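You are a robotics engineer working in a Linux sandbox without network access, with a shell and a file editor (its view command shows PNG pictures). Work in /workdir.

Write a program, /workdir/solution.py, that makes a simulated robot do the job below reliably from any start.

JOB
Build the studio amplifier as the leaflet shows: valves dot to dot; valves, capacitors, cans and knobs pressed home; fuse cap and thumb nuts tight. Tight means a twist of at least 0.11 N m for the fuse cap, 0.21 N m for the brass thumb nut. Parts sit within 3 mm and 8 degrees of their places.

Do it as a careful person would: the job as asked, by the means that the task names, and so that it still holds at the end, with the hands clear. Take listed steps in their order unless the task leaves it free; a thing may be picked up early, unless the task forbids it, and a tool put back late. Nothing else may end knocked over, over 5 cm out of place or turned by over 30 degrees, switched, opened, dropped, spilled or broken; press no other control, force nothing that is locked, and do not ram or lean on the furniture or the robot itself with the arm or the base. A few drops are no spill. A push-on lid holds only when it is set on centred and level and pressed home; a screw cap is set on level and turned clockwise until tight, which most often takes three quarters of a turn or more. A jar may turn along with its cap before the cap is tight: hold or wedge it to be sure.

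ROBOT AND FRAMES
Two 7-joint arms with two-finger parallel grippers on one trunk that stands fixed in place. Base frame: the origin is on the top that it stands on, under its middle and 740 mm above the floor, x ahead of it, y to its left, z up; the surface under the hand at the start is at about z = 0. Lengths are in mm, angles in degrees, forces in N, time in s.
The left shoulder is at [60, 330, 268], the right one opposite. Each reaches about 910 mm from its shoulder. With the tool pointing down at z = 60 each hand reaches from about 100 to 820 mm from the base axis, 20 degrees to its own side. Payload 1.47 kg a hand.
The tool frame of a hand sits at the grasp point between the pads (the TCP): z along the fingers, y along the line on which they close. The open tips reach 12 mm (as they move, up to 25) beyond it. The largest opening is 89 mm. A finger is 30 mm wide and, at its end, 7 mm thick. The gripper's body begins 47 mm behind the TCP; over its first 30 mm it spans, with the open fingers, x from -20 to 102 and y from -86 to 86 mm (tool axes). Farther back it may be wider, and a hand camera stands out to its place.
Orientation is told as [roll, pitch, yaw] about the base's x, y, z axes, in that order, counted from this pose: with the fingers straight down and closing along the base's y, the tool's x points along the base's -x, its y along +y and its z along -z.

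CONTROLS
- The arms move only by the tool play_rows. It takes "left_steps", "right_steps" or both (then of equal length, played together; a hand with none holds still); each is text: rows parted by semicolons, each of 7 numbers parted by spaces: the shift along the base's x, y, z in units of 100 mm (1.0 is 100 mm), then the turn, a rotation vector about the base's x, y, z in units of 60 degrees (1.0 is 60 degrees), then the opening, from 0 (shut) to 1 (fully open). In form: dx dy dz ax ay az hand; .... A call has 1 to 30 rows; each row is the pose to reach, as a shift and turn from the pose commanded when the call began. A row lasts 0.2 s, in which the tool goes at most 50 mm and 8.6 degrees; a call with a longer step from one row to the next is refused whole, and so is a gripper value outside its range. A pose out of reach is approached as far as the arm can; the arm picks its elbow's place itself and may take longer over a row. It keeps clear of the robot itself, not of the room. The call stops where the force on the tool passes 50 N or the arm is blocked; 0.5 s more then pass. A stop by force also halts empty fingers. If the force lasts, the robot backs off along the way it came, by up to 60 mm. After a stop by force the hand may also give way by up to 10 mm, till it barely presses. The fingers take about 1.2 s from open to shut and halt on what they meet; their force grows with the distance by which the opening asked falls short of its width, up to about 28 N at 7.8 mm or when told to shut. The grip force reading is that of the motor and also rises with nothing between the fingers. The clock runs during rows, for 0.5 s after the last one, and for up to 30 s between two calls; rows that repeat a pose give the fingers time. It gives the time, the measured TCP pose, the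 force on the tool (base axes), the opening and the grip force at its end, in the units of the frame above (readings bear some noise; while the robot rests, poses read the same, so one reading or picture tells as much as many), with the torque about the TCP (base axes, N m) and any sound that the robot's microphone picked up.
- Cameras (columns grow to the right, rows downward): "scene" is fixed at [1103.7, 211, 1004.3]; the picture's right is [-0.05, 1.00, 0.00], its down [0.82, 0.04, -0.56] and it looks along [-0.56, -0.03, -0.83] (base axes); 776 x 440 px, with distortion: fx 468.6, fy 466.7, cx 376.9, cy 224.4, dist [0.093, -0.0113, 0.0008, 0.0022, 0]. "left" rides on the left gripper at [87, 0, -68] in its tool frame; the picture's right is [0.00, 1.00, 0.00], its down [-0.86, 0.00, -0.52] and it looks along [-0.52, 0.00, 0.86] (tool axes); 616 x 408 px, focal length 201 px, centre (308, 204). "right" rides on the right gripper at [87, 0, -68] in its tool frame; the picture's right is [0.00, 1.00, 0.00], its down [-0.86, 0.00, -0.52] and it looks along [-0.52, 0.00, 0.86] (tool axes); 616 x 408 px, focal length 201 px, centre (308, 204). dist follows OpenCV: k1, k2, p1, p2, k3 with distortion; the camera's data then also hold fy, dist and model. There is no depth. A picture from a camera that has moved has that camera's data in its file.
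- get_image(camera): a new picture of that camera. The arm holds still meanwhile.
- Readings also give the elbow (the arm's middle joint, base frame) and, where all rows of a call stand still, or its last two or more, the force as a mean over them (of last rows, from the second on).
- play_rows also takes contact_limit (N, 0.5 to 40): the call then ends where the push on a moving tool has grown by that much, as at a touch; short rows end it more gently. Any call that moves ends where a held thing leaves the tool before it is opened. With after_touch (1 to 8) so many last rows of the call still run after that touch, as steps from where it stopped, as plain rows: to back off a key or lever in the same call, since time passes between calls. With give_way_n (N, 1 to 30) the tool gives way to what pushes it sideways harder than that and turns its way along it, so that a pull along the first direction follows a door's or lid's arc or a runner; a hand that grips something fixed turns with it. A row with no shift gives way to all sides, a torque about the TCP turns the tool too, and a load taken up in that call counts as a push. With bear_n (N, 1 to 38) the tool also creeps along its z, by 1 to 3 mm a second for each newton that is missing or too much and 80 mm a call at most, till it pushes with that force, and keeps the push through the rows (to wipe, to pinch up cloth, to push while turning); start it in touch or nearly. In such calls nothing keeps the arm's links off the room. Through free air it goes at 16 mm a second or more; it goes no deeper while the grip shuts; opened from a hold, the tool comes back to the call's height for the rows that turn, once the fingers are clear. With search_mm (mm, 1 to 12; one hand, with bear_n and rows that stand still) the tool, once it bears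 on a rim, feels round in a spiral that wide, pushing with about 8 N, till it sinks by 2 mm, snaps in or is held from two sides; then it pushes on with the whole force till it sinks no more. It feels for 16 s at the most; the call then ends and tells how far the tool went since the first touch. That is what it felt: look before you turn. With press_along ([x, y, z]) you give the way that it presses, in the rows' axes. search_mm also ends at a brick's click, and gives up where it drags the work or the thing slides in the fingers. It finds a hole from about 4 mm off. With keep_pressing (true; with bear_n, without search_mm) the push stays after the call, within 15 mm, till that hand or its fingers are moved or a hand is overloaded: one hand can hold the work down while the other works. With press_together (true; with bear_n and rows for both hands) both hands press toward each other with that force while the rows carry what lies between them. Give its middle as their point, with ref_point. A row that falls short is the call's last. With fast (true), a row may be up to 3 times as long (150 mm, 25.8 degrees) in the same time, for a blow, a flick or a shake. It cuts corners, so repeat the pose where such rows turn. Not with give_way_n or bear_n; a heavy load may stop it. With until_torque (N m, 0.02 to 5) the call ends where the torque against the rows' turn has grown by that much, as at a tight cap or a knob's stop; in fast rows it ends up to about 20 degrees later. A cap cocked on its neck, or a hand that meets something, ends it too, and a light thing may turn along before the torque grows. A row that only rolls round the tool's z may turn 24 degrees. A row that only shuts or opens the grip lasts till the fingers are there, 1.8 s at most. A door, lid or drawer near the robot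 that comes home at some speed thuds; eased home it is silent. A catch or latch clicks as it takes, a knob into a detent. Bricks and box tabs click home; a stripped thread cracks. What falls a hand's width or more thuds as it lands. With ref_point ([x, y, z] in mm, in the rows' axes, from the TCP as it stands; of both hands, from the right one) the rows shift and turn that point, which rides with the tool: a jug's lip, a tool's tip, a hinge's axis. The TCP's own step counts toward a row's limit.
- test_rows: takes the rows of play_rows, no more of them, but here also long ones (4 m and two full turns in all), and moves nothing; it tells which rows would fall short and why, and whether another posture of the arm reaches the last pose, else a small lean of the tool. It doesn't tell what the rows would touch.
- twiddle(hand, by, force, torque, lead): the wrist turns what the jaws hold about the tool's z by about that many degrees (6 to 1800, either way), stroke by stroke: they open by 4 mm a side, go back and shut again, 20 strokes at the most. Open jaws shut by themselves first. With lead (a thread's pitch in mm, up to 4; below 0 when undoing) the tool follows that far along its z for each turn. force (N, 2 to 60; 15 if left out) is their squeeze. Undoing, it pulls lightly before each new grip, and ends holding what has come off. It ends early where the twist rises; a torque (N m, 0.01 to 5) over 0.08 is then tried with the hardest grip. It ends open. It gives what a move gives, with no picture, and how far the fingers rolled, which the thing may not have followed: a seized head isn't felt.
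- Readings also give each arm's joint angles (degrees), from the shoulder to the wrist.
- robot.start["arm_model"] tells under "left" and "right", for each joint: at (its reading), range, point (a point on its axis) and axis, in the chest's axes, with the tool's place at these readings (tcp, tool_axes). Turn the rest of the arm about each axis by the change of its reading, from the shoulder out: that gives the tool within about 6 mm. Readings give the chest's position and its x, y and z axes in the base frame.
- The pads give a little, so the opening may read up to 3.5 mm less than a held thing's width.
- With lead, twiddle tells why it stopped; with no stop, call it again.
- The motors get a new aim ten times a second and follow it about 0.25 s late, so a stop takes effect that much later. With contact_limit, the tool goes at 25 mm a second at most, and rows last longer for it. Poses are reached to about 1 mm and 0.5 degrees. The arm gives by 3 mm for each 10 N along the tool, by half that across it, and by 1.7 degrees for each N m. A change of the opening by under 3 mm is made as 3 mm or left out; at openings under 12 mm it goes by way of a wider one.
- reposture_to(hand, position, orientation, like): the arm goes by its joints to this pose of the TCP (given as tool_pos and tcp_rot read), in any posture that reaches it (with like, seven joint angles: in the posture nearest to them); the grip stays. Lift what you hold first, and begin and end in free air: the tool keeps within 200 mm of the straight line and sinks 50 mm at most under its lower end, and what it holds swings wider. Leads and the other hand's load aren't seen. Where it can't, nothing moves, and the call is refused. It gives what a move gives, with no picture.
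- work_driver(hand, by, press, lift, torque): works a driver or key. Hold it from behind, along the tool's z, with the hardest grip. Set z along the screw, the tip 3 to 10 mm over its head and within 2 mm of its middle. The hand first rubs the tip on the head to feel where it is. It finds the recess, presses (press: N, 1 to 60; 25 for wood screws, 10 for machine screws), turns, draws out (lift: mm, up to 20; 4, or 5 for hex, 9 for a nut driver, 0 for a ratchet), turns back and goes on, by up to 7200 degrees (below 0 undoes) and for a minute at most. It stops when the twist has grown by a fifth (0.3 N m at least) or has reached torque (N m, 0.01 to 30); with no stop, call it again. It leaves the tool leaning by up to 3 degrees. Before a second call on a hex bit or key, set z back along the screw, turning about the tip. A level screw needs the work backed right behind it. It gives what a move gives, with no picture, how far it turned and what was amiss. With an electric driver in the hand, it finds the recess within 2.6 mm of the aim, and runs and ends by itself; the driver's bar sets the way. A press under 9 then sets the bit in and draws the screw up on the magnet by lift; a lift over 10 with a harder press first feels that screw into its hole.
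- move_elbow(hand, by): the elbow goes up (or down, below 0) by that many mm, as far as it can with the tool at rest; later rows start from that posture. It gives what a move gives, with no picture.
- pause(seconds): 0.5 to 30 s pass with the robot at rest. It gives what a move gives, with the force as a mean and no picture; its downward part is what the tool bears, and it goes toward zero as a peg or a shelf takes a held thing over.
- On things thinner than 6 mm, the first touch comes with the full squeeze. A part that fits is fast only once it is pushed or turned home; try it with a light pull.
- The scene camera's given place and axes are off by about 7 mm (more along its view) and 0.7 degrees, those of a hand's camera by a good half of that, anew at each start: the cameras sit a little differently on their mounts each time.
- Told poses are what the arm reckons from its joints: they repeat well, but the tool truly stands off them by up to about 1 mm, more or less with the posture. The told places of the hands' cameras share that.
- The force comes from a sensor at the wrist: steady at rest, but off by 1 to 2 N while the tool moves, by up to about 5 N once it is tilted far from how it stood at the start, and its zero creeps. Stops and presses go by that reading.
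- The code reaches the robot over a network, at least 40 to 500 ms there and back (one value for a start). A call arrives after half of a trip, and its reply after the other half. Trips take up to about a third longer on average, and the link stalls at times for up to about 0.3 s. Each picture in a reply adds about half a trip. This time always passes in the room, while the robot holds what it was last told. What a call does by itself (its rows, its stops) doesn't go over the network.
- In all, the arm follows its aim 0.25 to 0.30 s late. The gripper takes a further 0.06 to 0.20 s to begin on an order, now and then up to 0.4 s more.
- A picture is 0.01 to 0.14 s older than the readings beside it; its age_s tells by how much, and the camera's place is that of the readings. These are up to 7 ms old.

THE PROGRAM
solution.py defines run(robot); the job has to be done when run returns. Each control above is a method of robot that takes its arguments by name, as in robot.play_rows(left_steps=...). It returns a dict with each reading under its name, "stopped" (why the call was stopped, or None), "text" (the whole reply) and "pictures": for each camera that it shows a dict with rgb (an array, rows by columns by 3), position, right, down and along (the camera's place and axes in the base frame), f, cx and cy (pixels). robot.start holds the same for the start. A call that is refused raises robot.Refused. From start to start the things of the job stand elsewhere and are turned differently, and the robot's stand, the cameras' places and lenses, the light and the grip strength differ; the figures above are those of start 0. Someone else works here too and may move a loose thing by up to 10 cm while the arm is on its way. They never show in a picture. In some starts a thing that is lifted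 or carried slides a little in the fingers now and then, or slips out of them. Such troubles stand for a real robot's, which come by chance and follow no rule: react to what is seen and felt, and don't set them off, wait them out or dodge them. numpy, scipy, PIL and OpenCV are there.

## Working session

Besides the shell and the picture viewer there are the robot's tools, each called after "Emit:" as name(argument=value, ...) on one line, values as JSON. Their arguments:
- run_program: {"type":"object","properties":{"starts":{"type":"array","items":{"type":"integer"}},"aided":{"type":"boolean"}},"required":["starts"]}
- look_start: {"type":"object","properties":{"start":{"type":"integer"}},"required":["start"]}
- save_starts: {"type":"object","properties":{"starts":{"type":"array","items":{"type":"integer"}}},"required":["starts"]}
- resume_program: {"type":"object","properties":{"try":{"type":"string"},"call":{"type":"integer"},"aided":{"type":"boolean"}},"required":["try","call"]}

Start 0 reads:
time_s: 0.0
left_tool_pos: [488.5, 374.6, 291.6]
left_tcp_rot: [0.0, 0.0, 0.0]
left_contact_force: [0.0, 0.0, 0.0]
left_wrist_torque: [0.0, 0.0, 0.0]
left_width: 88.8
left_finger_force: 0.0
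left_joint angles: [-64.3, -16.0, 52.0, 116.2, 13.1, 74.2, 163.0]
left_elbow: [75.9, 267.2, 559.0]
right_tool_pos: [380.0, -94.9, 339.5]
right_tcp_rot: [0.0, 0.0, 0.0]
right_contact_force: [0.0, 0.0, 0.0]
right_wrist_torque: [0.0, 0.0, 0.0]
right_width: 88.8
right_finger_force: 0.0
right_joint angles: [48.2, -16.1, -10.2, 115.0, -2.8, 80.9, -141.1]
right_elbow: [46.1, -360.0, 564.0]
chest position: [-0.1, -0.2, 268.0]
chest axes: [[1.0, -0.0002, 0.0], [0.0002, 1.0, 0.0], [0.0, 0.0, 1.0]]
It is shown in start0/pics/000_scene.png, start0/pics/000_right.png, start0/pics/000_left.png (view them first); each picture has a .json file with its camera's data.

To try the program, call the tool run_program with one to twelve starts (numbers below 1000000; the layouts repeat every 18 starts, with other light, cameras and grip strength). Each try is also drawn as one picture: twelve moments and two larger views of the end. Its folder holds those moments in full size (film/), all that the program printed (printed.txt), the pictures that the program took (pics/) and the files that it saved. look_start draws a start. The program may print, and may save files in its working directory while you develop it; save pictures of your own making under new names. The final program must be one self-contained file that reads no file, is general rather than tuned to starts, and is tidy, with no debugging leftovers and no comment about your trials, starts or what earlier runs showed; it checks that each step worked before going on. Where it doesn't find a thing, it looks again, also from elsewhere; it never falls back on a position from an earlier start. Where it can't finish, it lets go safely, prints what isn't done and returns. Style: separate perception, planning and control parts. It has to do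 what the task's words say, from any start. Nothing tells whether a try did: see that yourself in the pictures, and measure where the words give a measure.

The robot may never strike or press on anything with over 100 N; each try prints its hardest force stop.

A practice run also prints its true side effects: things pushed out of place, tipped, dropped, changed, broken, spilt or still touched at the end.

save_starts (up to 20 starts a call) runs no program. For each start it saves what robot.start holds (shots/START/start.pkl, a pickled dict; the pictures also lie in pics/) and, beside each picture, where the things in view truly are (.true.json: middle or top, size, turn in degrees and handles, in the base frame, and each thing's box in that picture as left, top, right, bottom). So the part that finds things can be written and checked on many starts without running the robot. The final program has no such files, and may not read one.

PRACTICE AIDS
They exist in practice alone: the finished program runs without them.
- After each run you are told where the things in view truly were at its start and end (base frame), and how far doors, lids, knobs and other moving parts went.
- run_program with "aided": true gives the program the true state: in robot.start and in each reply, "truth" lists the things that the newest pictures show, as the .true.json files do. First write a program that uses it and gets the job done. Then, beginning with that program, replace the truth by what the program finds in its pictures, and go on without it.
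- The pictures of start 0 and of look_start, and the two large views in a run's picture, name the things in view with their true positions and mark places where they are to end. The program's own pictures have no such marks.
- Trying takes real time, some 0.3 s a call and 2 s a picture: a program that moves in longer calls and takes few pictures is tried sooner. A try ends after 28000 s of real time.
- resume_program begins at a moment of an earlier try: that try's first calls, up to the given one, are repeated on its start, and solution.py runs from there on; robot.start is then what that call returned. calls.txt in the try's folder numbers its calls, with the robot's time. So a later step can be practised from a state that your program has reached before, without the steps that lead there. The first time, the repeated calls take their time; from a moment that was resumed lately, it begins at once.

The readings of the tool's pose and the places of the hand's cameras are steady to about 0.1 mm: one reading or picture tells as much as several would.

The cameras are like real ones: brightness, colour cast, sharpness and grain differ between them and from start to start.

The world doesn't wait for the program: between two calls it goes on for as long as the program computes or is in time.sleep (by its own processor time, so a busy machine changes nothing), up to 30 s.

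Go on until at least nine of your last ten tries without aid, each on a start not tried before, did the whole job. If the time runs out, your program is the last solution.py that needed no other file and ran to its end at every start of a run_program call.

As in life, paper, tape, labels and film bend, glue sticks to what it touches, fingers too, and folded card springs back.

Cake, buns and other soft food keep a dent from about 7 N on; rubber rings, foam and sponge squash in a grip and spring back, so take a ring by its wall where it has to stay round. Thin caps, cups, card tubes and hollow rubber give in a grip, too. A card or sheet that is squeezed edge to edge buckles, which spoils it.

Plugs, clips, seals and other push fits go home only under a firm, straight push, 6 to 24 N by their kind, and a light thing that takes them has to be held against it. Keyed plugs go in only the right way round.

```bash
cd /workdir; ls -laR . | head -60; nproc; free -g; python3 -c "import numpy, scipy, cv2, PIL, sys; print(sys.version, numpy.__version__, scipy.__version__, cv2.__version__, PIL.__version__)"
```

```text
.:
total 16
drwxr-xr-x  4 agent agent 4096 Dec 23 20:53 .
drwxr-xr-x 22 root  root  4096 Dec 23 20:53 ..
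drwxr-xr-x  2 agent agent 4096 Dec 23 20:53 pics
drwxr-xr-x  3 agent agent 4096 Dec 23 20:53 start0

./pics:
total 8
drwxr-xr-x 2 agent agent 4096 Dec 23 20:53 .
drwxr-xr-x 4 agent agent 4096 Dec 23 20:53 ..

./start0:
total 12
drwxr-xr-x 3 agent agent 4096 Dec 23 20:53 .
drwxr-xr-x 4 agent agent 4096 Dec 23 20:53 ..
drwxr-xr-x 2 agent agent 4096 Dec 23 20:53 pics

./start0/pics:
total 1360
drwxr-xr-x 2 agent agent   4096 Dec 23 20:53 .
drwxr-xr-x 3 agent agent   4096 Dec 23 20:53 ..
-rw-r--r-- 1 agent agent    192 Jan  1  1970 000_left.json
-rw-r--r-- 1 agent agent 360038 Jan  1  1970 000_left.png
-rw-r--r-- 1 agent agent    192 Jan  1  1970 000_right.json
-rw-r--r-- 1 agent agent 439300 Jan  1  1970 000_right.png
-rw-r--r-- 1 agent agent    274 Jan  1  1970 000_scene.json
-rw-r--r-- 1 agent agent 568107 Jan  1  1970 000_scene.png
2
               total        used        free      shared  buff/cache   available
Mem:               3           0           3           0           0           3
Swap:              0           0           0
3.13.15 (main, Aug  5 2026, 12:25:43) [GCC 15.3.0] 2.3.5 1.16.1 4.12.0 12.3.0
```

View /workdir/start0/pics/000_scene.png

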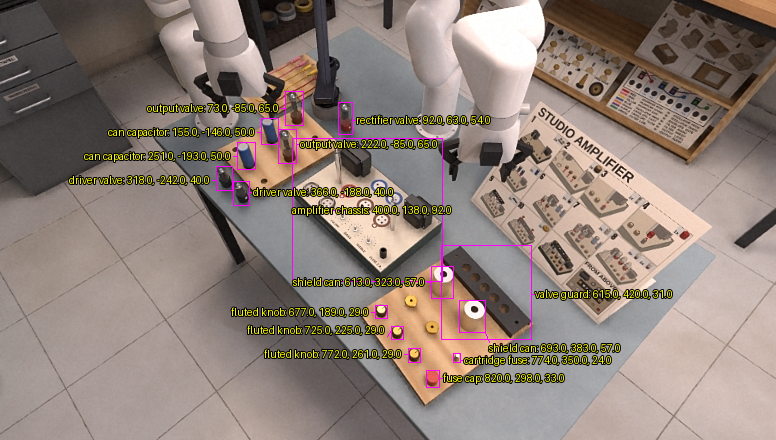

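View /workdir/start0/pics/000_right.png

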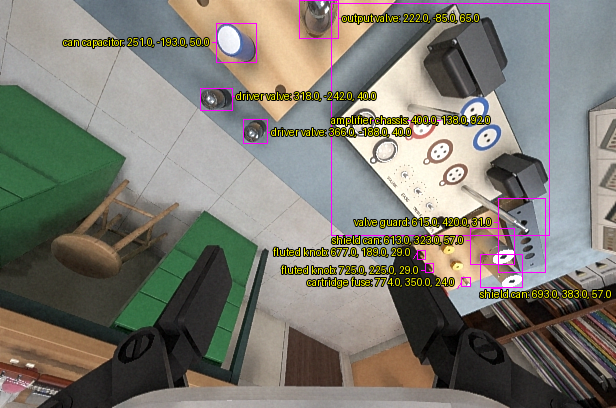

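View /workdir/start0/pics/000_left.png

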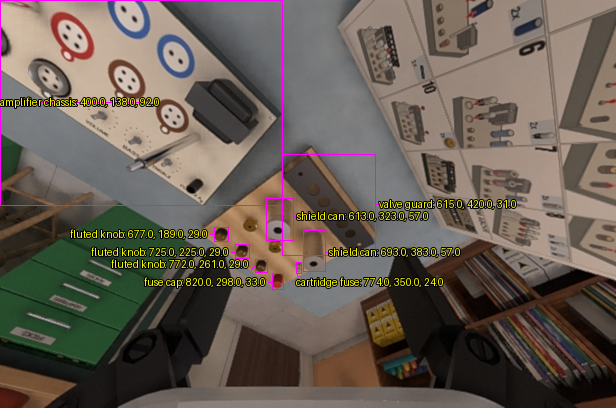

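Emit:
save_starts(starts=[0,1,2,3,4,5,6,7,8,9,10,11,12,13,14,15,16,17])

```text
shots/0: start.pkl, pics/000_scene.true.json, pics/000_right.true.json, pics/000_left.true.json
shots/1: start.pkl, pics/000_scene.true.json, pics/000_right.true.json, pics/000_left.true.json
shots/2: start.pkl, pics/000_scene.true.json, pics/000_right.true.json, pics/000_left.true.json
shots/3: start.pkl, pics/000_scene.true.json, pics/000_right.true.json, pics/000_left.true.json
shots/4: start.pkl, pics/000_scene.true.json, pics/000_right.true.json, pics/000_left.true.json
shots/5: start.pkl, pics/000_scene.true.json, pics/000_right.true.json, pics/000_left.true.json
shots/6: start.pkl, pics/000_scene.true.json, pics/000_right.true.json, pics/000_left.true.json
shots/7: start.pkl, pics/000_scene.true.json, pics/000_right.true.json, pics/000_left.true.json
shots/8: start.pkl, pics/000_scene.true.json, pics/000_right.true.json, pics/000_left.true.json
shots/9: start.pkl, pics/000_scene.true.json, pics/000_right.true.json, pics/000_left.true.json
shots/10: start.pkl, pics/000_scene.true.json, pics/000_right.true.json, pics/000_left.true.json
shots/11: start.pkl, pics/000_scene.true.json, pics/000_right.true.json, pics/000_left.true.json
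shots/12: start.pkl, pics/000_scene.true.json, pics/000_right.true.json, pics/000_left.true.json
shots/13: start.pkl, pics/000_scene.true.json, pics/000_right.true.json, pics/000_left.true.json
shots/14: start.pkl, pics/000_scene.true.json, pics/000_right.true.json, pics/000_left.true.json
shots/15: start.pkl, pics/000_scene.true.json, pics/000_right.true.json, pics/000_left.true.json
shots/16: start.pkl, pics/000_scene.true.json, pics/000_right.true.json, pics/000_left.true.json
shots/17: start.pkl, pics/000_scene.true.json, pics/000_right.true.json, pics/000_left.true.json
```

```bash
cd /workdir; cat start0/pics/*.json; ls -R shots | head -30
```

```text
{"position": [401.2, 374.7, 359.2], "right": [0.0001, 1.0, 0.0003], "down": [0.8564, -0.0003, 0.5164], "along": [0.5164, 0.0002, -0.8564], "f": 200.9, "cx": 308.0, "cy": 204.0, "age_s": 0.041}{"position": [292.7, -94.8, 407.7], "right": [0.0006, 1.0, 0.0012], "down": [0.8564, -0.0011, 0.5164], "along": [0.5164, 0.0008, -0.8564], "f": 200.9, "cx": 308.0, "cy": 204.0, "age_s": 0.024}{"position": [1103.7, 211.0, 1004.3], "right": [-0.0467, 0.9989, 0.0], "down": [0.8245, 0.0385, -0.5645], "along": [-0.5639, -0.0263, -0.8254], "f": 468.6, "cx": 376.9, "cy": 224.4, "fy": 466.7, "dist": [0.093, -0.0113, 0.0008, 0.0022, 0], "model": "radial", "age_s": 0.038}shots:
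0
1
10
11
12
13
14
15
16
17
2
3
4
5
6
7
8
9

shots/0:
pics
start.pkl

shots/0/pics:
000_left.json
000_left.png
000_left.true.json
000_right.json
000_right.png
```

```bash
cd /workdir; cat shots/0/pics/000_scene.true.json; echo; python3 -c "
import pickle
s=pickle.load(open('shots/0/start.pkl','rb'))
for k,v in s.items():
    if k=='pictures':
        for c,p in v.items(): print(c,{kk:(vv if kk!='rgb' else vv.shape) for kk,vv in p.items()})
    else: print(k,v)
"
```

```text
{"time_s": 0.0, "things": [{"name": "amplifier chassis", "centre": [400.0, 138.0, 92.0], "size": [340.0, 210.0, 183.0], "yaw": 45.0, "tilt": 0, "foot_top_z": [0.0, 183.0], "box": [292, 138, 442, 281]}, {"name": "cartridge fuse", "centre": [774.0, 350.0, 24.0], "size": [10.0, 10.0, 38.0], "yaw": 37.0, "tilt": 0, "foot_top_z": [5.0, 43.0], "box": [453, 353, 460, 362]}, {"name": "valve guard", "centre": [615.0, 420.0, 31.0], "size": [232.0, 56.0, 21.0], "yaw": 37.0, "tilt": 0, "foot_top_z": [20.0, 41.0], "box": [441, 245, 531, 339]}, {"name": "can capacitor", "centre": [251.0, -193.0, 50.0], "size": [33.0, 33.0, 85.0], "yaw": 42.0, "tilt": 0, "foot_top_z": [7.0, 92.0], "box": [237, 142, 255, 169]}, {"name": "can capacitor", "centre": [155.0, -146.0, 50.0], "size": [33.0, 33.0, 85.0], "yaw": 42.0, "tilt": 0, "foot_top_z": [7.0, 92.0], "box": [261, 118, 278, 144]}, {"name": "driver valve", "centre": [318.0, -242.0, 40.0], "size": [29.0, 29.0, 80.0], "yaw": -63.0, "tilt": 0, "foot_top_z": [0.0, 80.0], "box": [216, 166, 232, 190]}, {"name": "driver valve", "centre": [366.0, -188.0, 40.0], "size": [29.0, 29.0, 80.0], "yaw": 150.0, "tilt": 0, "foot_top_z": [0.0, 80.0], "box": [233, 181, 249, 205]}, {"name": "rectifier valve", "centre": [92.0, 63.0, 54.0], "size": [36.0, 36.0, 107.0], "yaw": 133.0, "tilt": 0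, "foot_top_z": [0.0, 107.0], "box": [338, 102, 352, 134]}, {"name": "output valve", "centre": [222.0, -85.0, 65.0], "size": [45.0, 45.0, 117.0], "yaw": 42.0, "tilt": 0, "foot_top_z": [6.0, 123.0], "box": [278, 129, 296, 163]}, {"name": "output valve", "centre": [73.0, -85.0, 65.0], "size": [45.0, 45.0, 117.0], "yaw": 42.0, "tilt": 0, "foot_top_z": [6.0, 123.0], "box": [285, 91, 303, 125]}, {"name": "fluted knob", "centre": [677.0, 189.0, 29.0], "size": [26.0, 26.0, 18.0], "yaw": 37.0, "tilt": 0, "foot_top_z": [20.0, 38.0], "box": [375, 305, 387, 318]}, {"name": "fluted knob", "centre": [725.0, 225.0, 29.0], "size": [26.0, 26.0, 18.0], "yaw": 37.0, "tilt": 0, "foot_top_z": [20.0, 38.0], "box": [391, 326, 403, 339]}, {"name": "fluted knob", "centre": [772.0, 261.0, 29.0], "size": [26.0, 26.0, 18.0], "yaw": 37.0, "tilt": 0, "foot_top_z": [20.0, 38.0], "box": [408, 348, 420, 362]}, {"name": "shield can", "centre": [613.0, 323.0, 57.0], "size": [44.0, 42.0, 74.0], "yaw": 37.0, "tilt": 0, "foot_top_z": [20.0, 94.0], "box": [431, 266, 453, 298]}, {"name": "shield can", "centre": [693.0, 383.0, 57.0], "size": [44.0, 42.0, 74.0], "yaw": 37.0, "tilt": 0, "foot_top_z": [20.0, 94.0], "box": [459, 300, 485, 332]}, {"name": "fuse cap", "centre": [820.0, 298.0, 33.0], "size": [26.0, 25.0, 26.0], "yaw": 37.0, "tilt": 0, "foot_top_z": [20.0, 46.0], "box": [426, 370, 439, 387]}]}
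stopped None
text time_s: 0.0
left_tool_pos: [488.5, 374.6, 291.6]
left_tcp_rot: [0.0, 0.0, 0.0]
left_contact_force: [0.0, 0.0, 0.0]
left_wrist_torque: [0.0, 0.0, 0.0]
left_width: 88.8
left_finger_force: 0.0
left_joint angles: [-64.3, -16.0, 52.0, 116.2, 13.1, 74.2, 163.0]
left_elbow: [75.9, 267.2, 559.0]
right_tool_pos: [380.0, -94.9, 339.5]
right_tcp_rot: [0.0, 0.0, 0.0]
right_contact_force: [0.0, 0.0, 0.0]
right_wrist_torque: [0.0, 0.0, 0.0]
right_width: 88.8
right_finger_force: 0.0
right_joint angles: [48.2, -16.1, -10.2, 115.0, -2.8, 80.9, -141.1]
right_elbow: [46.1, -360.0, 564.0]
chest position: [-0.1, -0.2, 268.0]
chest axes: [[1.0, -0.0002, 0.0], [0.0002, 1.0, 0.0], [0.0, 0.0, 1.0]]
time_s 0.0
left_tool_pos [488.5, 374.6, 291.6]
left_tcp_rot [0.0, 0.0, 0.0]
left_contact_force [0.0, 0.0, 0.0]
left_wrist_torque [0.0, 0.0, 0.0]
left_width 88.8
left_finger_force 0.0
left_joint angles [-64.3, -16.0, 52.0, 116.2, 13.1, 74.2, 163.0]
left_elbow [75.9, 267.2, 559.0]
right_tool_pos [380.0, -94.9, 339.5]
right_tcp_rot [0.0, 0.0, 0.0]
right_contact_force [0.0, 0.0, 0.0]
right_wrist_torque [0.0, 0.0, 0.0]
right_width 88.8
right_finger_force 0.0
right_joint angles [48.2, -16.1, -10.2, 115.0, -2.8, 80.9, -141.1]
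right_elbow [46.1, -360.0, 564.0]
chest position [-0.1, -0.2, 268.0]
chest axes [[1.0, -0.0002, 0.0], [0.0002, 1.0, 0.0], [0.0, 0.0, 1.0]]
scene {'position': array([1103.7,  211. , 1004.3]), 'right': array([-0.0467,  0.9989,  0.    ]), 'down': array([ 0.8245,  0.0385, -0.5645]), 'along': array([-0.5639, -0.0263, -0.8254]), 'f': 468.6, 'cx': 376.9, 'cy': 224.4, 'fy': 466.7, 'dist': array([ 0.093 , -0.0113,  0.0008,  0.0022,  0.    ]), 'model': 'radial', 'age_s': 0.038, 'rgb': (440, 776, 3)}
right {'position': array([292.7, -94.8, 407.7]), 'right': array([6.0e-04, 1.0e+00, 1.2e-03]), 'down': array([ 0.8564, -0.0011,  0.5164]), 'along': array([ 5.164e-01,  8.000e-04, -8.564e-01]), 'f': 200.9, 'cx': 308.0, 'cy': 204.0, 'age_s': 0.024, 'rgb': (408, 616, 3)}
left {'position': array([401.2, 374.7, 359.2]), 'right': array([1.e-04, 1.e+00, 3.e-04]), 'down': array([ 8.564e-01, -3.000e-04,  5.164e-01]), 'along': array([ 5.164e-01,  2.000e-04, -8.564e-01]), 'f': 200.9, 'cx': 308.0, 'cy': 204.0, 'age_s': 0.041, 'rgb': (408, 616, 3)}
arm_model {'left': {'at': [-64.27, -16.03, 52.02, 116.17, 13.1, 74.24, 163.02], 'range': [[-175.0, 175.0], [-116.0, 118.0], [-175.0, 175.0], [-3.0, 181.0], [-175.0, 175.0], [-95.0, 178.0], [-175.0, 175.0]], 'point': [[60.0, 330.0, 0.0], [60.0, 330.0, 0.0], [24.9, 257.1, 281.6], [75.6, 267.1, 290.6], [415.7, 352.5, 270.3], [415.7, 352.5, 270.3], [488.4, 374.6, 173.3]], 'axis': [[0.0, 0.0, -1.0], [-0.9008, 0.4342, 0.0], [0.1199, 0.2488, -0.9611], [-0.2255, 0.9496, 0.2176], [-0.9206, -0.2808, 0.2713], [-0.2919, 0.9565, -0.0006], [-0.0005, 0.0004, 1.0]], 'slides': [False, False, False, False, False, False, False], 'tcp': [488.5, 374.6, 23.5], 'tool_axes': [[-1.0, 0.0001, -0.0005], [0.0001, 1.0, -0.0004], [0.0005, -0.0004, -1.0]]}, 'right': {'at': [48.23, -16.12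, -10.15, 114.96, -2.83, 80.9, -141.07], 'range': [[-175.0, 175.0], [-116.0, 118.0], [-175.0, 175.0], [-3.0, 181.0], [-175.0, 175.0], [-95.0, 178.0], [-175.0, 175.0]], 'point': [[60.0, -330.0, 0.0], [60.0, -330.0, 0.0], [5.8, -390.7, 281.5], [45.8, -359.8, 295.9], [320.8, -142.7, 318.3], [320.8, -142.7, 318.3], [380.0, -94.9, 221.3]], 'axis': [[0.0, 0.0, 1.0], [-0.7459, 0.6661, 0.0], [-0.1849, -0.2071, 0.9607], [-0.6214, 0.782, 0.0489], [0.7683, 0.6204, -0.1577], [-0.6282, 0.7781, 0.0002], [0.0002, 0.0004, -1.0]], 'slides': [False, False, False, False, False, False, False], 'tcp': [380.0, -94.8, 71.5], 'tool_axes': [[-1.0, 0.0002, -0.0002], [0.0002, 1.0, 0.0004], [0.0002, 0.0004, -1.0]]}}
```

```bash
cd /workdir; mkdir -p v; python3 -c "
from PIL import Image
for g in range(3):
    im=Image.new('RGB',(776*2,440*3))
    for i in range(6):
        im.paste(Image.open(f'shots/{g*6+i}/pics/000_scene.png'),((i%2)*776,(i//2)*440))
    im.save(f'v/m{g}.png')
"
```

```text
(no output)
```

View /workdir/v/m0.png

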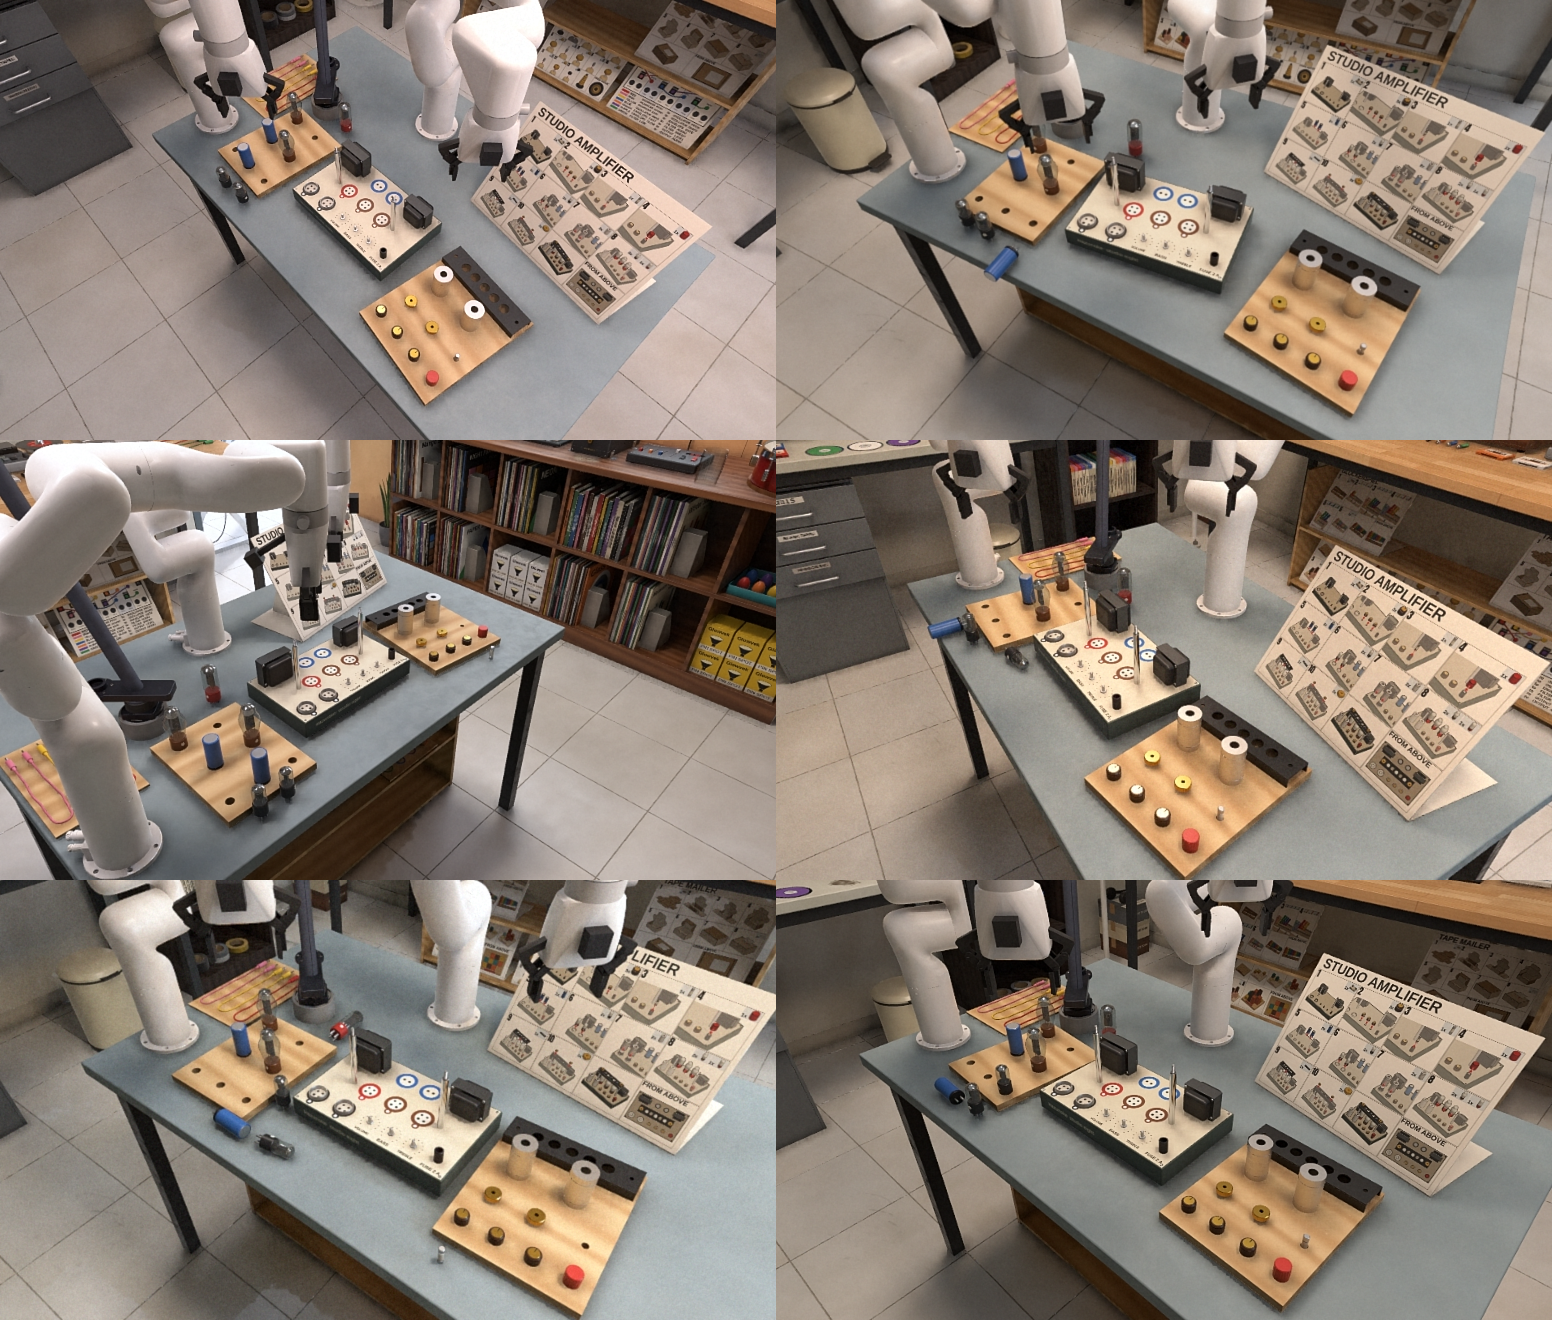

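View /workdir/v/m1.png

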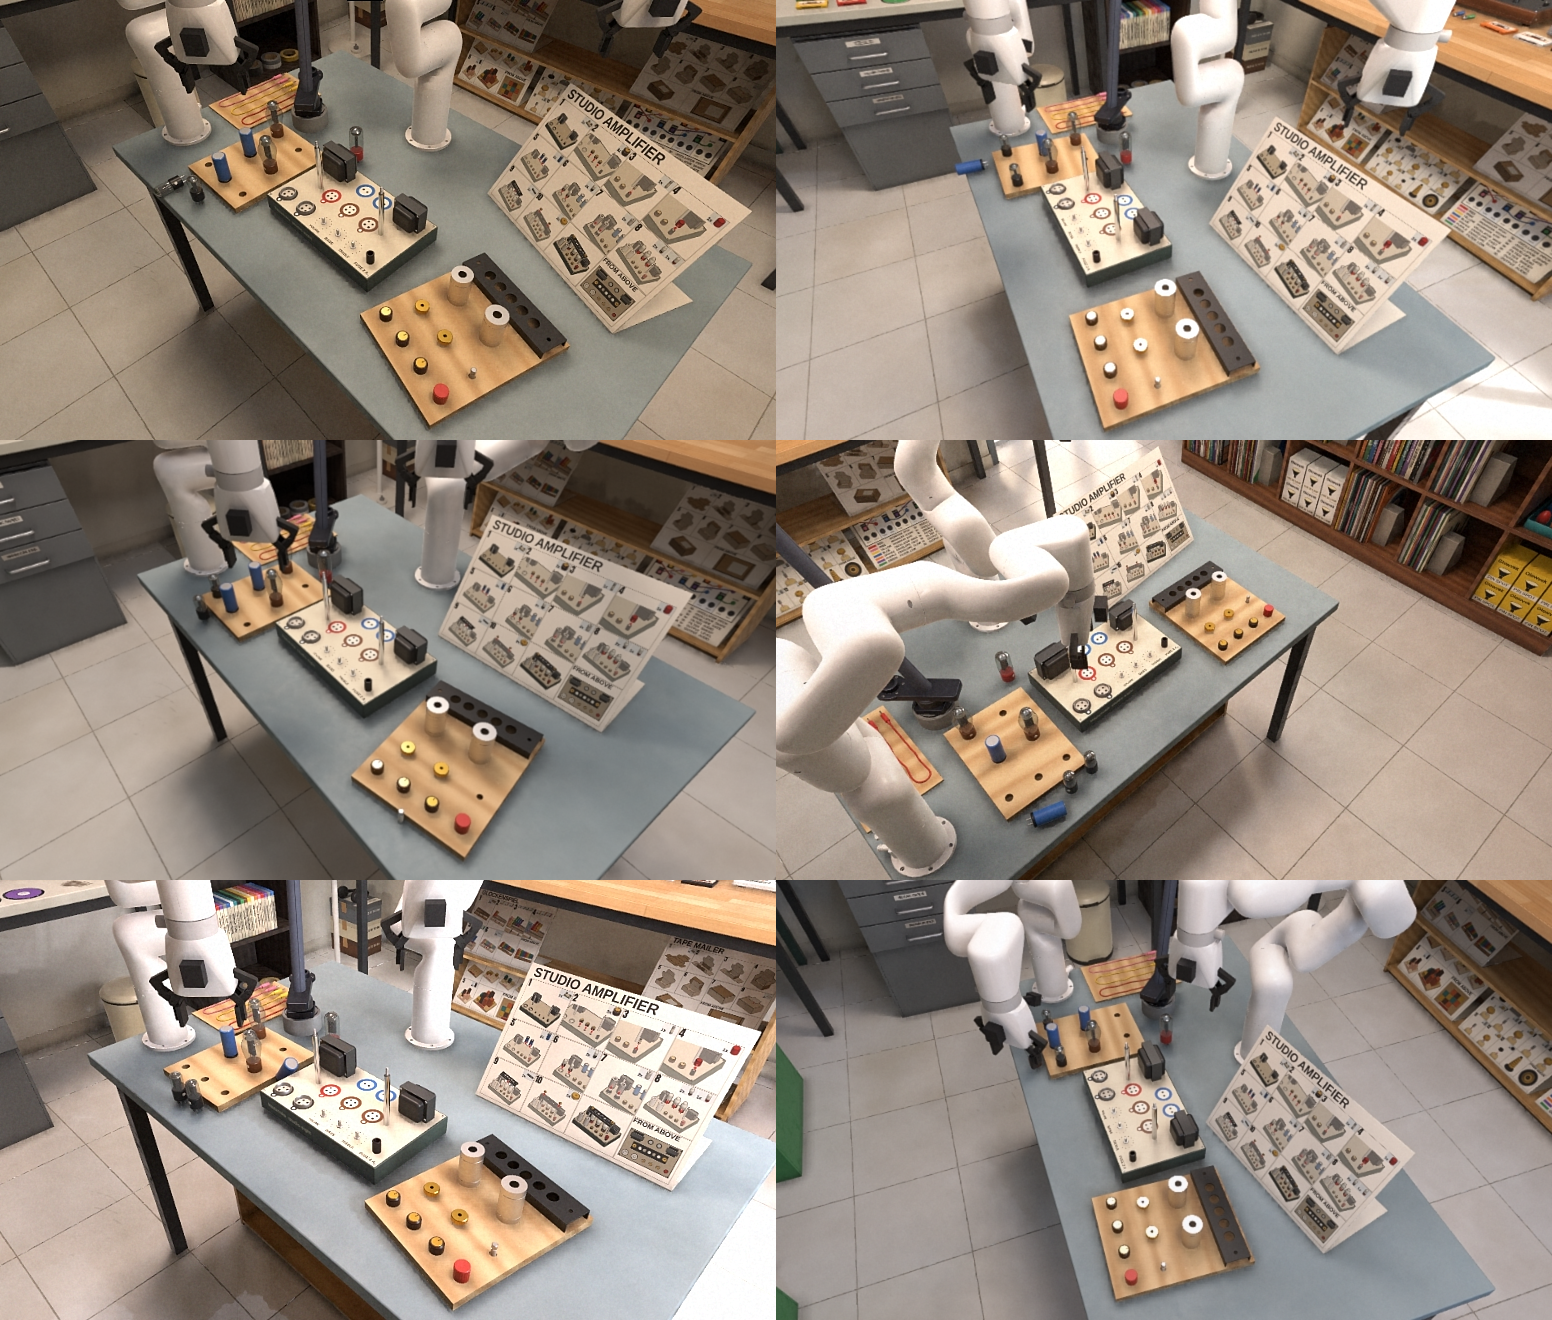

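View /workdir/v/m2.png

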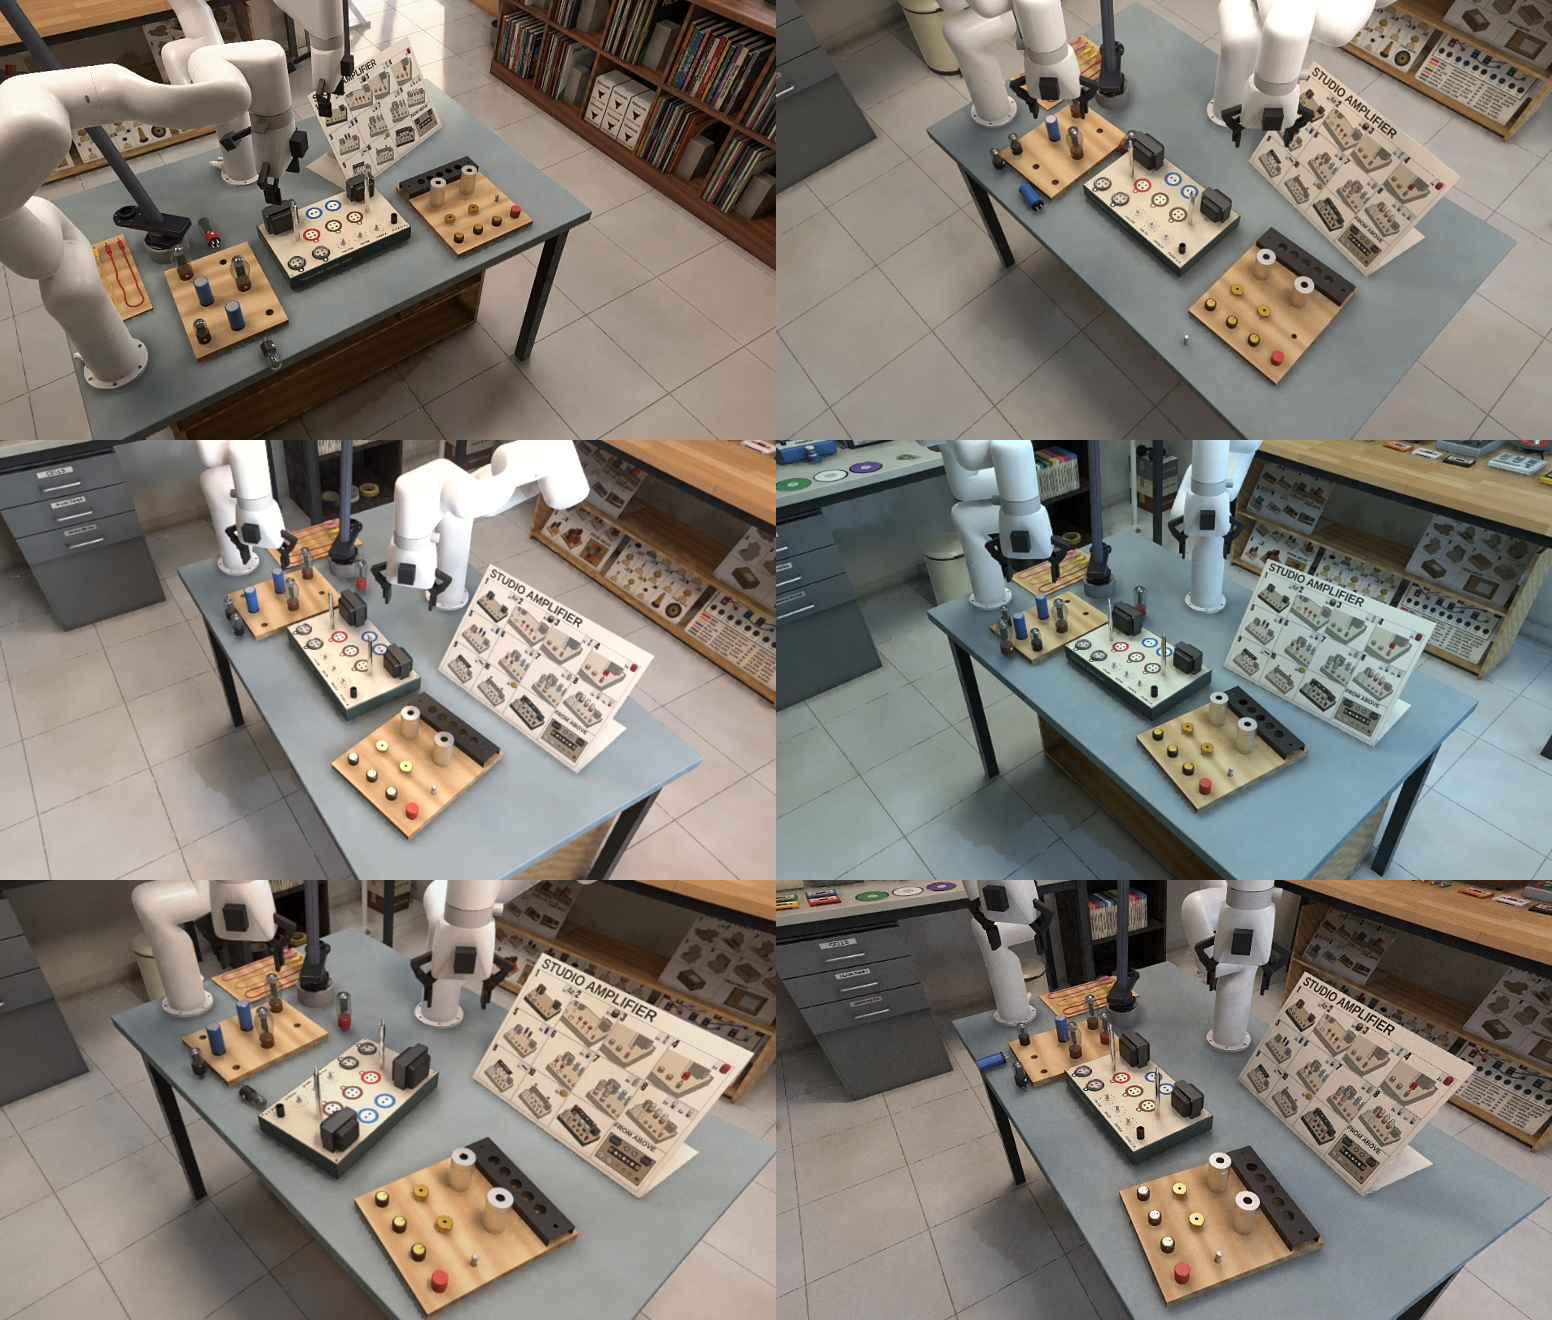

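```bash
cd /workdir; cat > tab.py <<'E'
import json,pickle
for s in range(18):
    T={}
    for c in ['scene','left','right']:
        for t in json.load(open(f'shots/{s}/pics/000_{c}.true.json'))['things']:
            T[(t['name'],tuple(t['centre']))]=t
    st=pickle.load(open(f'shots/{s}/start.pkl','rb'))
    print('==',s, st['left_tool_pos'],st['left_tcp_rot'],st['right_tool_pos'],st['right_tcp_rot'], st['pictures']['scene']['position'], st['pictures']['left']['f'],st['pictures']['right']['f'], st['chest position'])
    out=[]
    for k in sorted(T):
        t=T[k]
        ex={kk:v for kk,v in t.items() if kk not in('name','centre','size','yaw','tilt','foot_top_z','box')}
        out.append(f"{t['name'][:9]}{[int(x) for x in t['centre']]}y{int(t['yaw'])}"+(f" T{t['tilt']} {t['size']}" if t['tilt'] else '')+(str(ex) if ex else ''))
    print('; '.join(out))
E
python3 tab.py
```

```text
== 0 [488.5, 374.6, 291.6] [0.0, 0.0, 0.0] [380.0, -94.9, 339.5] [0.0, 0.0, 0.0] [1103.7  211.  1004.3] 200.9 200.9 [-0.1, -0.2, 268.0]
amplifier[400, 138, 92]y45; can capac[155, -146, 50]y42; can capac[251, -193, 50]y42; cartridge[774, 350, 24]y37; driver va[318, -242, 40]y-63; driver va[366, -188, 40]y150; fluted kn[677, 189, 29]y37; fluted kn[725, 225, 29]y37; fluted kn[772, 261, 29]y37; fuse cap[820, 298, 33]y37; output va[73, -85, 65]y42; output va[222, -85, 65]y42; rectifier[92, 63, 54]y133; shield ca[613, 323, 57]y37; shield ca[693, 383, 57]y37; valve gua[615, 420, 31]y37
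== 1 [383.4, 258.7, 285.7] [0.0, 0.0, -0.1] [388.3, -54.0, 281.9] [0.0, -0.1, 0.0] [1141.   -94.1  878.9] 200.9 200.9 [0.0, 0.0, 268.0]
amplifier[414, 121, 92]y51; can capac[175, -146, 50]y44; can capac[409, -207, 16]y-133 T91 [33.0, 33.0, 85.0]; cartridge[784, 372, 24]y37; driver va[279, -269, 40]y30; driver va[327, -232, 40]y72; fluted kn[686, 211, 29]y37; fluted kn[734, 247, 29]y37; fluted kn[782, 283, 29]y37; fuse cap[830, 319, 33]y37; output va[90, -89, 65]y44; output va[239, -83, 65]y44; rectifier[156, 132, 54]y-87; shield ca[623, 345, 57]y37; shield ca[703, 405, 57]y37; valve gua[624, 442, 31]y37
== 2 [413.5, 289.7, 305.1] [0.0, 0.0, 0.0] [384.5, -73.5, 359.5] [0.1, -0.1, 0.1] [  479.3 -1012.    877.4] 200.9 200.9 [-0.1, -0.0, 268.0]
amplifier[400, 138, 92]y45; can capac[180, -145, 50]y45; can capac[279, -187, 50]y45; cartridge[809, 255, 19]y51; driver va[287, -261, 40]y143; driver va[332, -217, 40]y90; fluted kn[656, 226, 29]y38; fluted kn[703, 263, 29]y38; fluted kn[750, 300, 29]y38; fuse cap[798, 336, 33]y38; output va[95, -88, 65]y45; output va[244, -81, 65]y45; rectifier[130, 77, 54]y-34; shield ca[590, 359, 57]y38; shield ca[669, 420, 57]y38; valve gua[591, 456, 31]y38
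== 3 [353.4, 298.7, 370.9] [0.0, 0.0, 0.0] [382.9, -83.1, 333.8] [0.0, -0.1, 0.0] [1281.8  411.9  717.9] 200.9 200.9 [-0.1, -0.1, 268.0]
amplifier[400, 138, 92]y45; can capac[177, -139, 50]y44; can capac[322, -278, 16]y-134 T91 [33.0, 33.0, 85.0]; cartridge[730, 402, 24]y54; driver va[349, -204, 40]y14; driver va[398, -79, 14]y-52 T92 [29.0, 29.0, 80.0]; fluted kn[683, 219, 29]y54; fluted kn[718, 268, 29]y54; fluted kn[754, 316, 29]y54; fuse cap[789, 365, 33]y54; output va[94, -80, 65]y44; output va[242, -76, 65]y44; rectifier[114, 91, 54]y116; shield ca[583, 329, 57]y54; shield ca[642, 410, 57]y54; valve gua[557, 423, 31]y54
== 4 [445.3, 389.7, 306.9] [0.0, 0.0, 0.0] [382.1, -87.2, 376.6] [0.1, 0.0, -0.2] [1164.     7.7  779.9] 200.9 200.9 [0.0, -0.2, 268.1]
amplifier[400, 138, 92]y45; can capac[166, -159, 50]y45; can capac[370, -178, 16]y134 T90 [33.0, 33.0, 85.0]; cartridge[708, 161, 19]y56; driver va[326, -76, 40]y-146; driver va[443, -92, 14]y-33 T92 [29.0, 29.0, 80.0]; fluted kn[650, 207, 29]y47; fluted kn[691, 251, 29]y47; fluted kn[732, 295, 29]y47; fuse cap[773, 339, 33]y47; output va[81, -103, 65]y45; output va[230, -96, 65]y45; rectifier[90, 69, 18]y47 T90 [36.0, 36.0, 107.0]; shield ca[565, 327, 57]y47; shield ca[633, 401, 57]y47; valve gua[549, 424, 31]y47
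== 5 [336.7, 317.6, 375.4] [0.0, -0.1, -0.1] [462.2, -32.1, 334.2] [0.1, -0.1, -0.1] [1271.1  140.7  718.1] 200.9 200.9 [0.0, 0.1, 267.9]
amplifier[400, 138, 92]y45; can capac[164, -132, 50]y41; can capac[310, -249, 16]y-49 T90 [33.0, 33.0, 85.0]; cartridge[735, 396, 24]y43; driver va[316, -133, 46]y41; driver va[372, -182, 40]y51; fluted kn[655, 225, 29]y43; fluted kn[699, 266, 29]y43; fluted kn[743, 307, 29]y43; fuse cap[787, 348, 33]y43; output va[84, -70, 65]y41; output va[232, -73, 65]y41; rectifier[100, 80, 54]y77; shield ca[578, 352, 57]y43; shield ca[651, 420, 57]y43; valve gua[569, 449, 31]y43
== 6 [276.5, 667.0, 365.1] [-0.1, 0.0, 0.0] [380.1, -92.5, 343.4] [-0.1, 0.0, 0.0] [1192.8  210.2  825.4] 200.9 200.9 [0.1, -0.0, 268.0]
amplifier[400, 138, 92]y45; can capac[172, -133, 50]y45; can capac[271, -175, 50]y45; cartridge[771, 371, 24]y31; driver va[293, -300, 14]y-133 T92 [29.0, 29.0, 80.0]; driver va[334, -223, 40]y-141; fluted kn[656, 222, 29]y31; fluted kn[708, 253, 29]y31; fluted kn[760, 283, 29]y31; fuse cap[811, 314, 33]y31; output va[87, -77, 65]y45; output va[235, -69, 65]y45; rectifier[169, 140, 54]y-173; shield ca[608, 362, 57]y31; shield ca[694, 413, 57]y31; valve gua[621, 459, 31]y31
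== 7 [274.8, 667.1, 330.1] [-0.1, 0.0, -0.1] [386.5, -62.4, 305.5] [0.0, 0.0, 0.0] [1157.4  513.1  794.1] 200.9 200.9 [0.1, -0.0, 268.0]
amplifier[400, 138, 92]y45; can capac[182, -139, 50]y42; can capac[303, -299, 16]y-138 T91 [33.0, 33.0, 85.0]; cartridge[763, 399, 24]y40; driver va[223, -237, 46]y42; driver va[334, -136, 46]y42; fluted kn[675, 233, 29]y40; fluted kn[721, 271, 29]y40; fluted kn[766, 310, 29]y40; fuse cap[812, 349, 33]y40; output va[100, -78, 65]y42; output va[249, -79, 65]y42; rectifier[126, 94, 54]y-35; shield ca[604, 362, 57]y40; shield ca[680, 427, 57]y40; valve gua[600, 460, 31]y40
== 8 [347.5, 304.8, 371.7] [0.0, 0.0, -0.1] [462.0, -26.3, 291.5] [0.0, 0.0, 0.0] [1228.7  269.4  799.4] 200.9 200.9 [0.1, 0.0, 268.1]
amplifier[400, 138, 92]y45; can capac[180, -145, 50]y45; can capac[279, -187, 50]y45; cartridge[809, 273, 19]y89; driver va[226, -240, 46]y45; driver va[308, -251, 40]y23; fluted kn[720, 224, 29]y57; fluted kn[753, 274, 29]y57; fluted kn[786, 324, 29]y57; fuse cap[819, 375, 33]y57; output va[95, -88, 65]y45; output va[244, -81, 65]y45; rectifier[120, 25, 54]y-133; shield ca[615, 328, 57]y57; shield ca[670, 412, 57]y57; valve gua[583, 421, 31]y57
== 9 [278.6, 665.5, 377.0] [-0.1, -0.1, 0.0] [387.3, -59.2, 335.4] [0.0, 0.0, 0.0] [ 548.8 -779.1 1163.4] 200.9 200.9 [-0.2, -0.1, 268.1]
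amplifier[400, 138, 92]y45; can capac[175, -131, 50]y42; can capac[300, -266, 16]y115 T90 [33.0, 33.0, 85.0]; cartridge[779, 384, 24]y44; driver va[347, -202, 40]y-14; driver va[387, -153, 40]y-135; fluted kn[701, 212, 29]y44; fluted kn[744, 254, 29]y44; fluted kn[788, 295, 29]y44; fuse cap[831, 337, 33]y44; output va[93, -71, 65]y42; output va[242, -71, 65]y42; rectifier[151, 104, 54]y70; shield ca[622, 338, 57]y44; shield ca[695, 407, 57]y44; valve gua[613, 435, 31]y44
== 10 [366.5, 283.2, 340.9] [0.0, 0.0, 0.0] [453.4, -93.0, 277.8] [0.0, 0.0, 0.0] [1331.9  175.9  758.1] 200.9 200.9 [-0.1, -0.0, 268.0]
amplifier[400, 138, 92]y45; can capac[168, -153, 50]y47; can capac[268, -11, 37]y-68 T34 [33.0, 33.0, 85.0]; cartridge[755, 369, 24]y33; driver va[330, -231, 40]y142; driver va[358, -190, 40]y49; fluted kn[645, 216, 29]y33; fluted kn[696, 248, 29]y33; fluted kn[747, 280, 29]y33; fuse cap[797, 313, 33]y33; output va[81, -99, 65]y47; output va[230, -88, 65]y47; rectifier[121, 87, 54]y-113; shield ca[593, 354, 57]y33; shield ca[677, 408, 57]y33; valve gua[602, 451, 31]y33
== 11 [319.9, 225.4, 378.7] [0.0, -0.1, 0.0] [541.7, -85.6, 278.0] [0.0, -0.1, -0.1] [1213.8  559.4 1198.2] 200.9 200.9 [0.2, 0.1, 267.7]
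amplifier[400, 138, 92]y45; can capac[180, -145, 50]y45; can capac[279, -187, 50]y45; cartridge[746, 358, 24]y41; driver va[226, -240, 46]y45; driver va[332, -134, 46]y45; fluted kn[659, 190, 29]y41; fluted kn[705, 230, 29]y41; fluted kn[750, 269, 29]y41; fuse cap[795, 308, 33]y41; output va[244, -81, 65]y45; output va[358, -202, 59]y-146; rectifier[123, 81, 54]y-143; shield ca[587, 320, 57]y41; shield ca[663, 385, 57]y41; valve gua[582, 417, 31]y41
== 12 [367.9, 280.9, 328.7] [0.0, 0.1, -0.1] [384.6, -75.1, 373.4] [0.0, 0.0, 0.0] [ 788.9 -858.7 1120.7] 200.9 200.9 [-0.0, -0.1, 268.0]
amplifier[400, 138, 92]y45; can capac[179, -142, 50]y43; can capac[276, -189, 50]y43; cartridge[792, 366, 24]y44; driver va[221, -240, 46]y43; driver va[372, -236, 14]y-132 T93 [29.0, 29.0, 80.0]; fluted kn[715, 194, 29]y44; fluted kn[758, 236, 29]y44; fluted kn[801, 278, 29]y44; fuse cap[844, 320, 33]y44; output va[96, -83, 65]y43; output va[245, -81, 65]y43; rectifier[82, 66, 18]y45 T90 [36.0, 36.0, 107.0]; shield ca[636, 318, 57]y44; shield ca[707, 388, 57]y44; valve gua[625, 415, 31]y44
== 13 [454.5, 338.1, 334.5] [0.0, 0.0, 0.0] [385.3, -68.8, 341.4] [0.0, 0.1, 0.0] [1254.2  135.8 1224. ] 200.9 200.9 [-0.1, 0.1, 268.1]
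amplifier[400, 138, 92]y45; can capac[173, -147, 50]y47; can capac[374, -183, 16]y-53 T90 [33.0, 33.0, 85.0]; cartridge[751, 195, 19]y-171; driver va[222, -241, 46]y47; driver va[267, -282, 40]y171; fluted kn[671, 250, 29]y47; fluted kn[712, 294, 29]y47; fluted kn[753, 338, 29]y47; fuse cap[794, 382, 33]y47; output va[86, -94, 65]y47; output va[234, -81, 65]y47; rectifier[216, 54, 51]y137 T27 [36.0, 36.0, 107.0]; shield ca[585, 371, 57]y47; shield ca[654, 444, 57]y47; valve gua[570, 467, 31]y47
== 14 [446.4, 293.4, 286.6] [0.0, -0.1, 0.0] [386.1, -66.2, 284.8] [0.0, 0.0, -0.1] [1427.8  483.8 1098.3] 200.9 200.9 [0.1, 0.2, 268.0]
amplifier[400, 138, 92]y45; can capac[178, -144, 50]y46; can capac[278, -185, 50]y46; cartridge[741, 419, 24]y58; driver va[317, -235, 40]y16; driver va[372, -188, 40]y47; fluted kn[706, 234, 29]y58; fluted kn[739, 285, 29]y58; fluted kn[771, 335, 29]y58; fuse cap[803, 386, 33]y58; output va[92, -89, 65]y46; output va[241, -80, 65]y46; rectifier[91, 78, 54]y20; shield ca[600, 337, 57]y58; shield ca[653, 421, 57]y58; valve gua[567, 429, 31]y58
== 15 [352.5, 299.6, 330.5] [0.0, 0.1, 0.0] [506.5, -71.1, 353.3] [0.0, 0.0, 0.0] [1600.2  225.1 1004.8] 200.9 200.9 [0.2, 0.1, 267.9]
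amplifier[400, 138, 92]y45; can capac[180, -145, 50]y45; can capac[279, -187, 50]y45; cartridge[761, 356, 24]y34; driver va[226, -240, 46]y45; driver va[332, -134, 46]y45; fluted kn[655, 200, 29]y34; fluted kn[704, 234, 29]y34; fluted kn[754, 267, 29]y34; fuse cap[804, 301, 33]y34; output va[244, -81, 65]y45; output va[339, -215, 59]y152; rectifier[147, 136, 54]y163; shield ca[598, 337, 57]y34; shield ca[681, 393, 57]y34; valve gua[605, 434, 31]y34
== 16 [421.3, 329.2, 277.9] [0.0, 0.0, 0.1] [389.0, -41.6, 319.9] [0.0, 0.0, 0.0] [1278.8  241.4  805.9] 200.9 200.9 [0.1, -0.1, 267.9]
amplifier[433, 139, 92]y-35; can capac[180, -145, 50]y45; can capac[279, -187, 50]y45; cartridge[797, 365, 24]y32; driver va[347, -213, 40]y-61; driver va[420, -80, 14]y-52 T92 [29.0, 29.0, 80.0]; fluted kn[686, 213, 29]y32; fluted kn[737, 245, 29]y32; fluted kn[788, 277, 29]y32; fuse cap[839, 309, 33]y32; output va[95, -88, 65]y45; output va[244, -81, 65]y45; rectifier[140, 91, 54]y-40; shield ca[635, 352, 57]y32; shield ca[719, 405, 57]y32; valve gua[645, 449, 31]y32
== 17 [375.8, 345.8, 332.7] [0.0, 0.0, -0.1] [379.3, -95.3, 375.2] [0.1, 0.2, 0.0] [1230.   374.1  750. ] 200.9 200.9 [-0.0, 0.2, 268.0]
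amplifier[400, 138, 92]y45; can capac[182, -125, 50]y42; can capac[314, -274, 16]y46 T90 [33.0, 33.0, 85.0]; cartridge[780, 380, 24]y34; driver va[223, -222, 46]y42; driver va[387, -161, 40]y171; fluted kn[674, 224, 29]y34; fluted kn[724, 258, 29]y34; fluted kn[773, 291, 29]y34; fuse cap[823, 325, 33]y34; output va[100, -64, 65]y42; output va[249, -64, 65]y42; rectifier[167, -3, 60]y42; shield ca[618, 361, 57]y34; shield ca[700, 417, 57]y34; valve gua[624, 458, 31]y34
```

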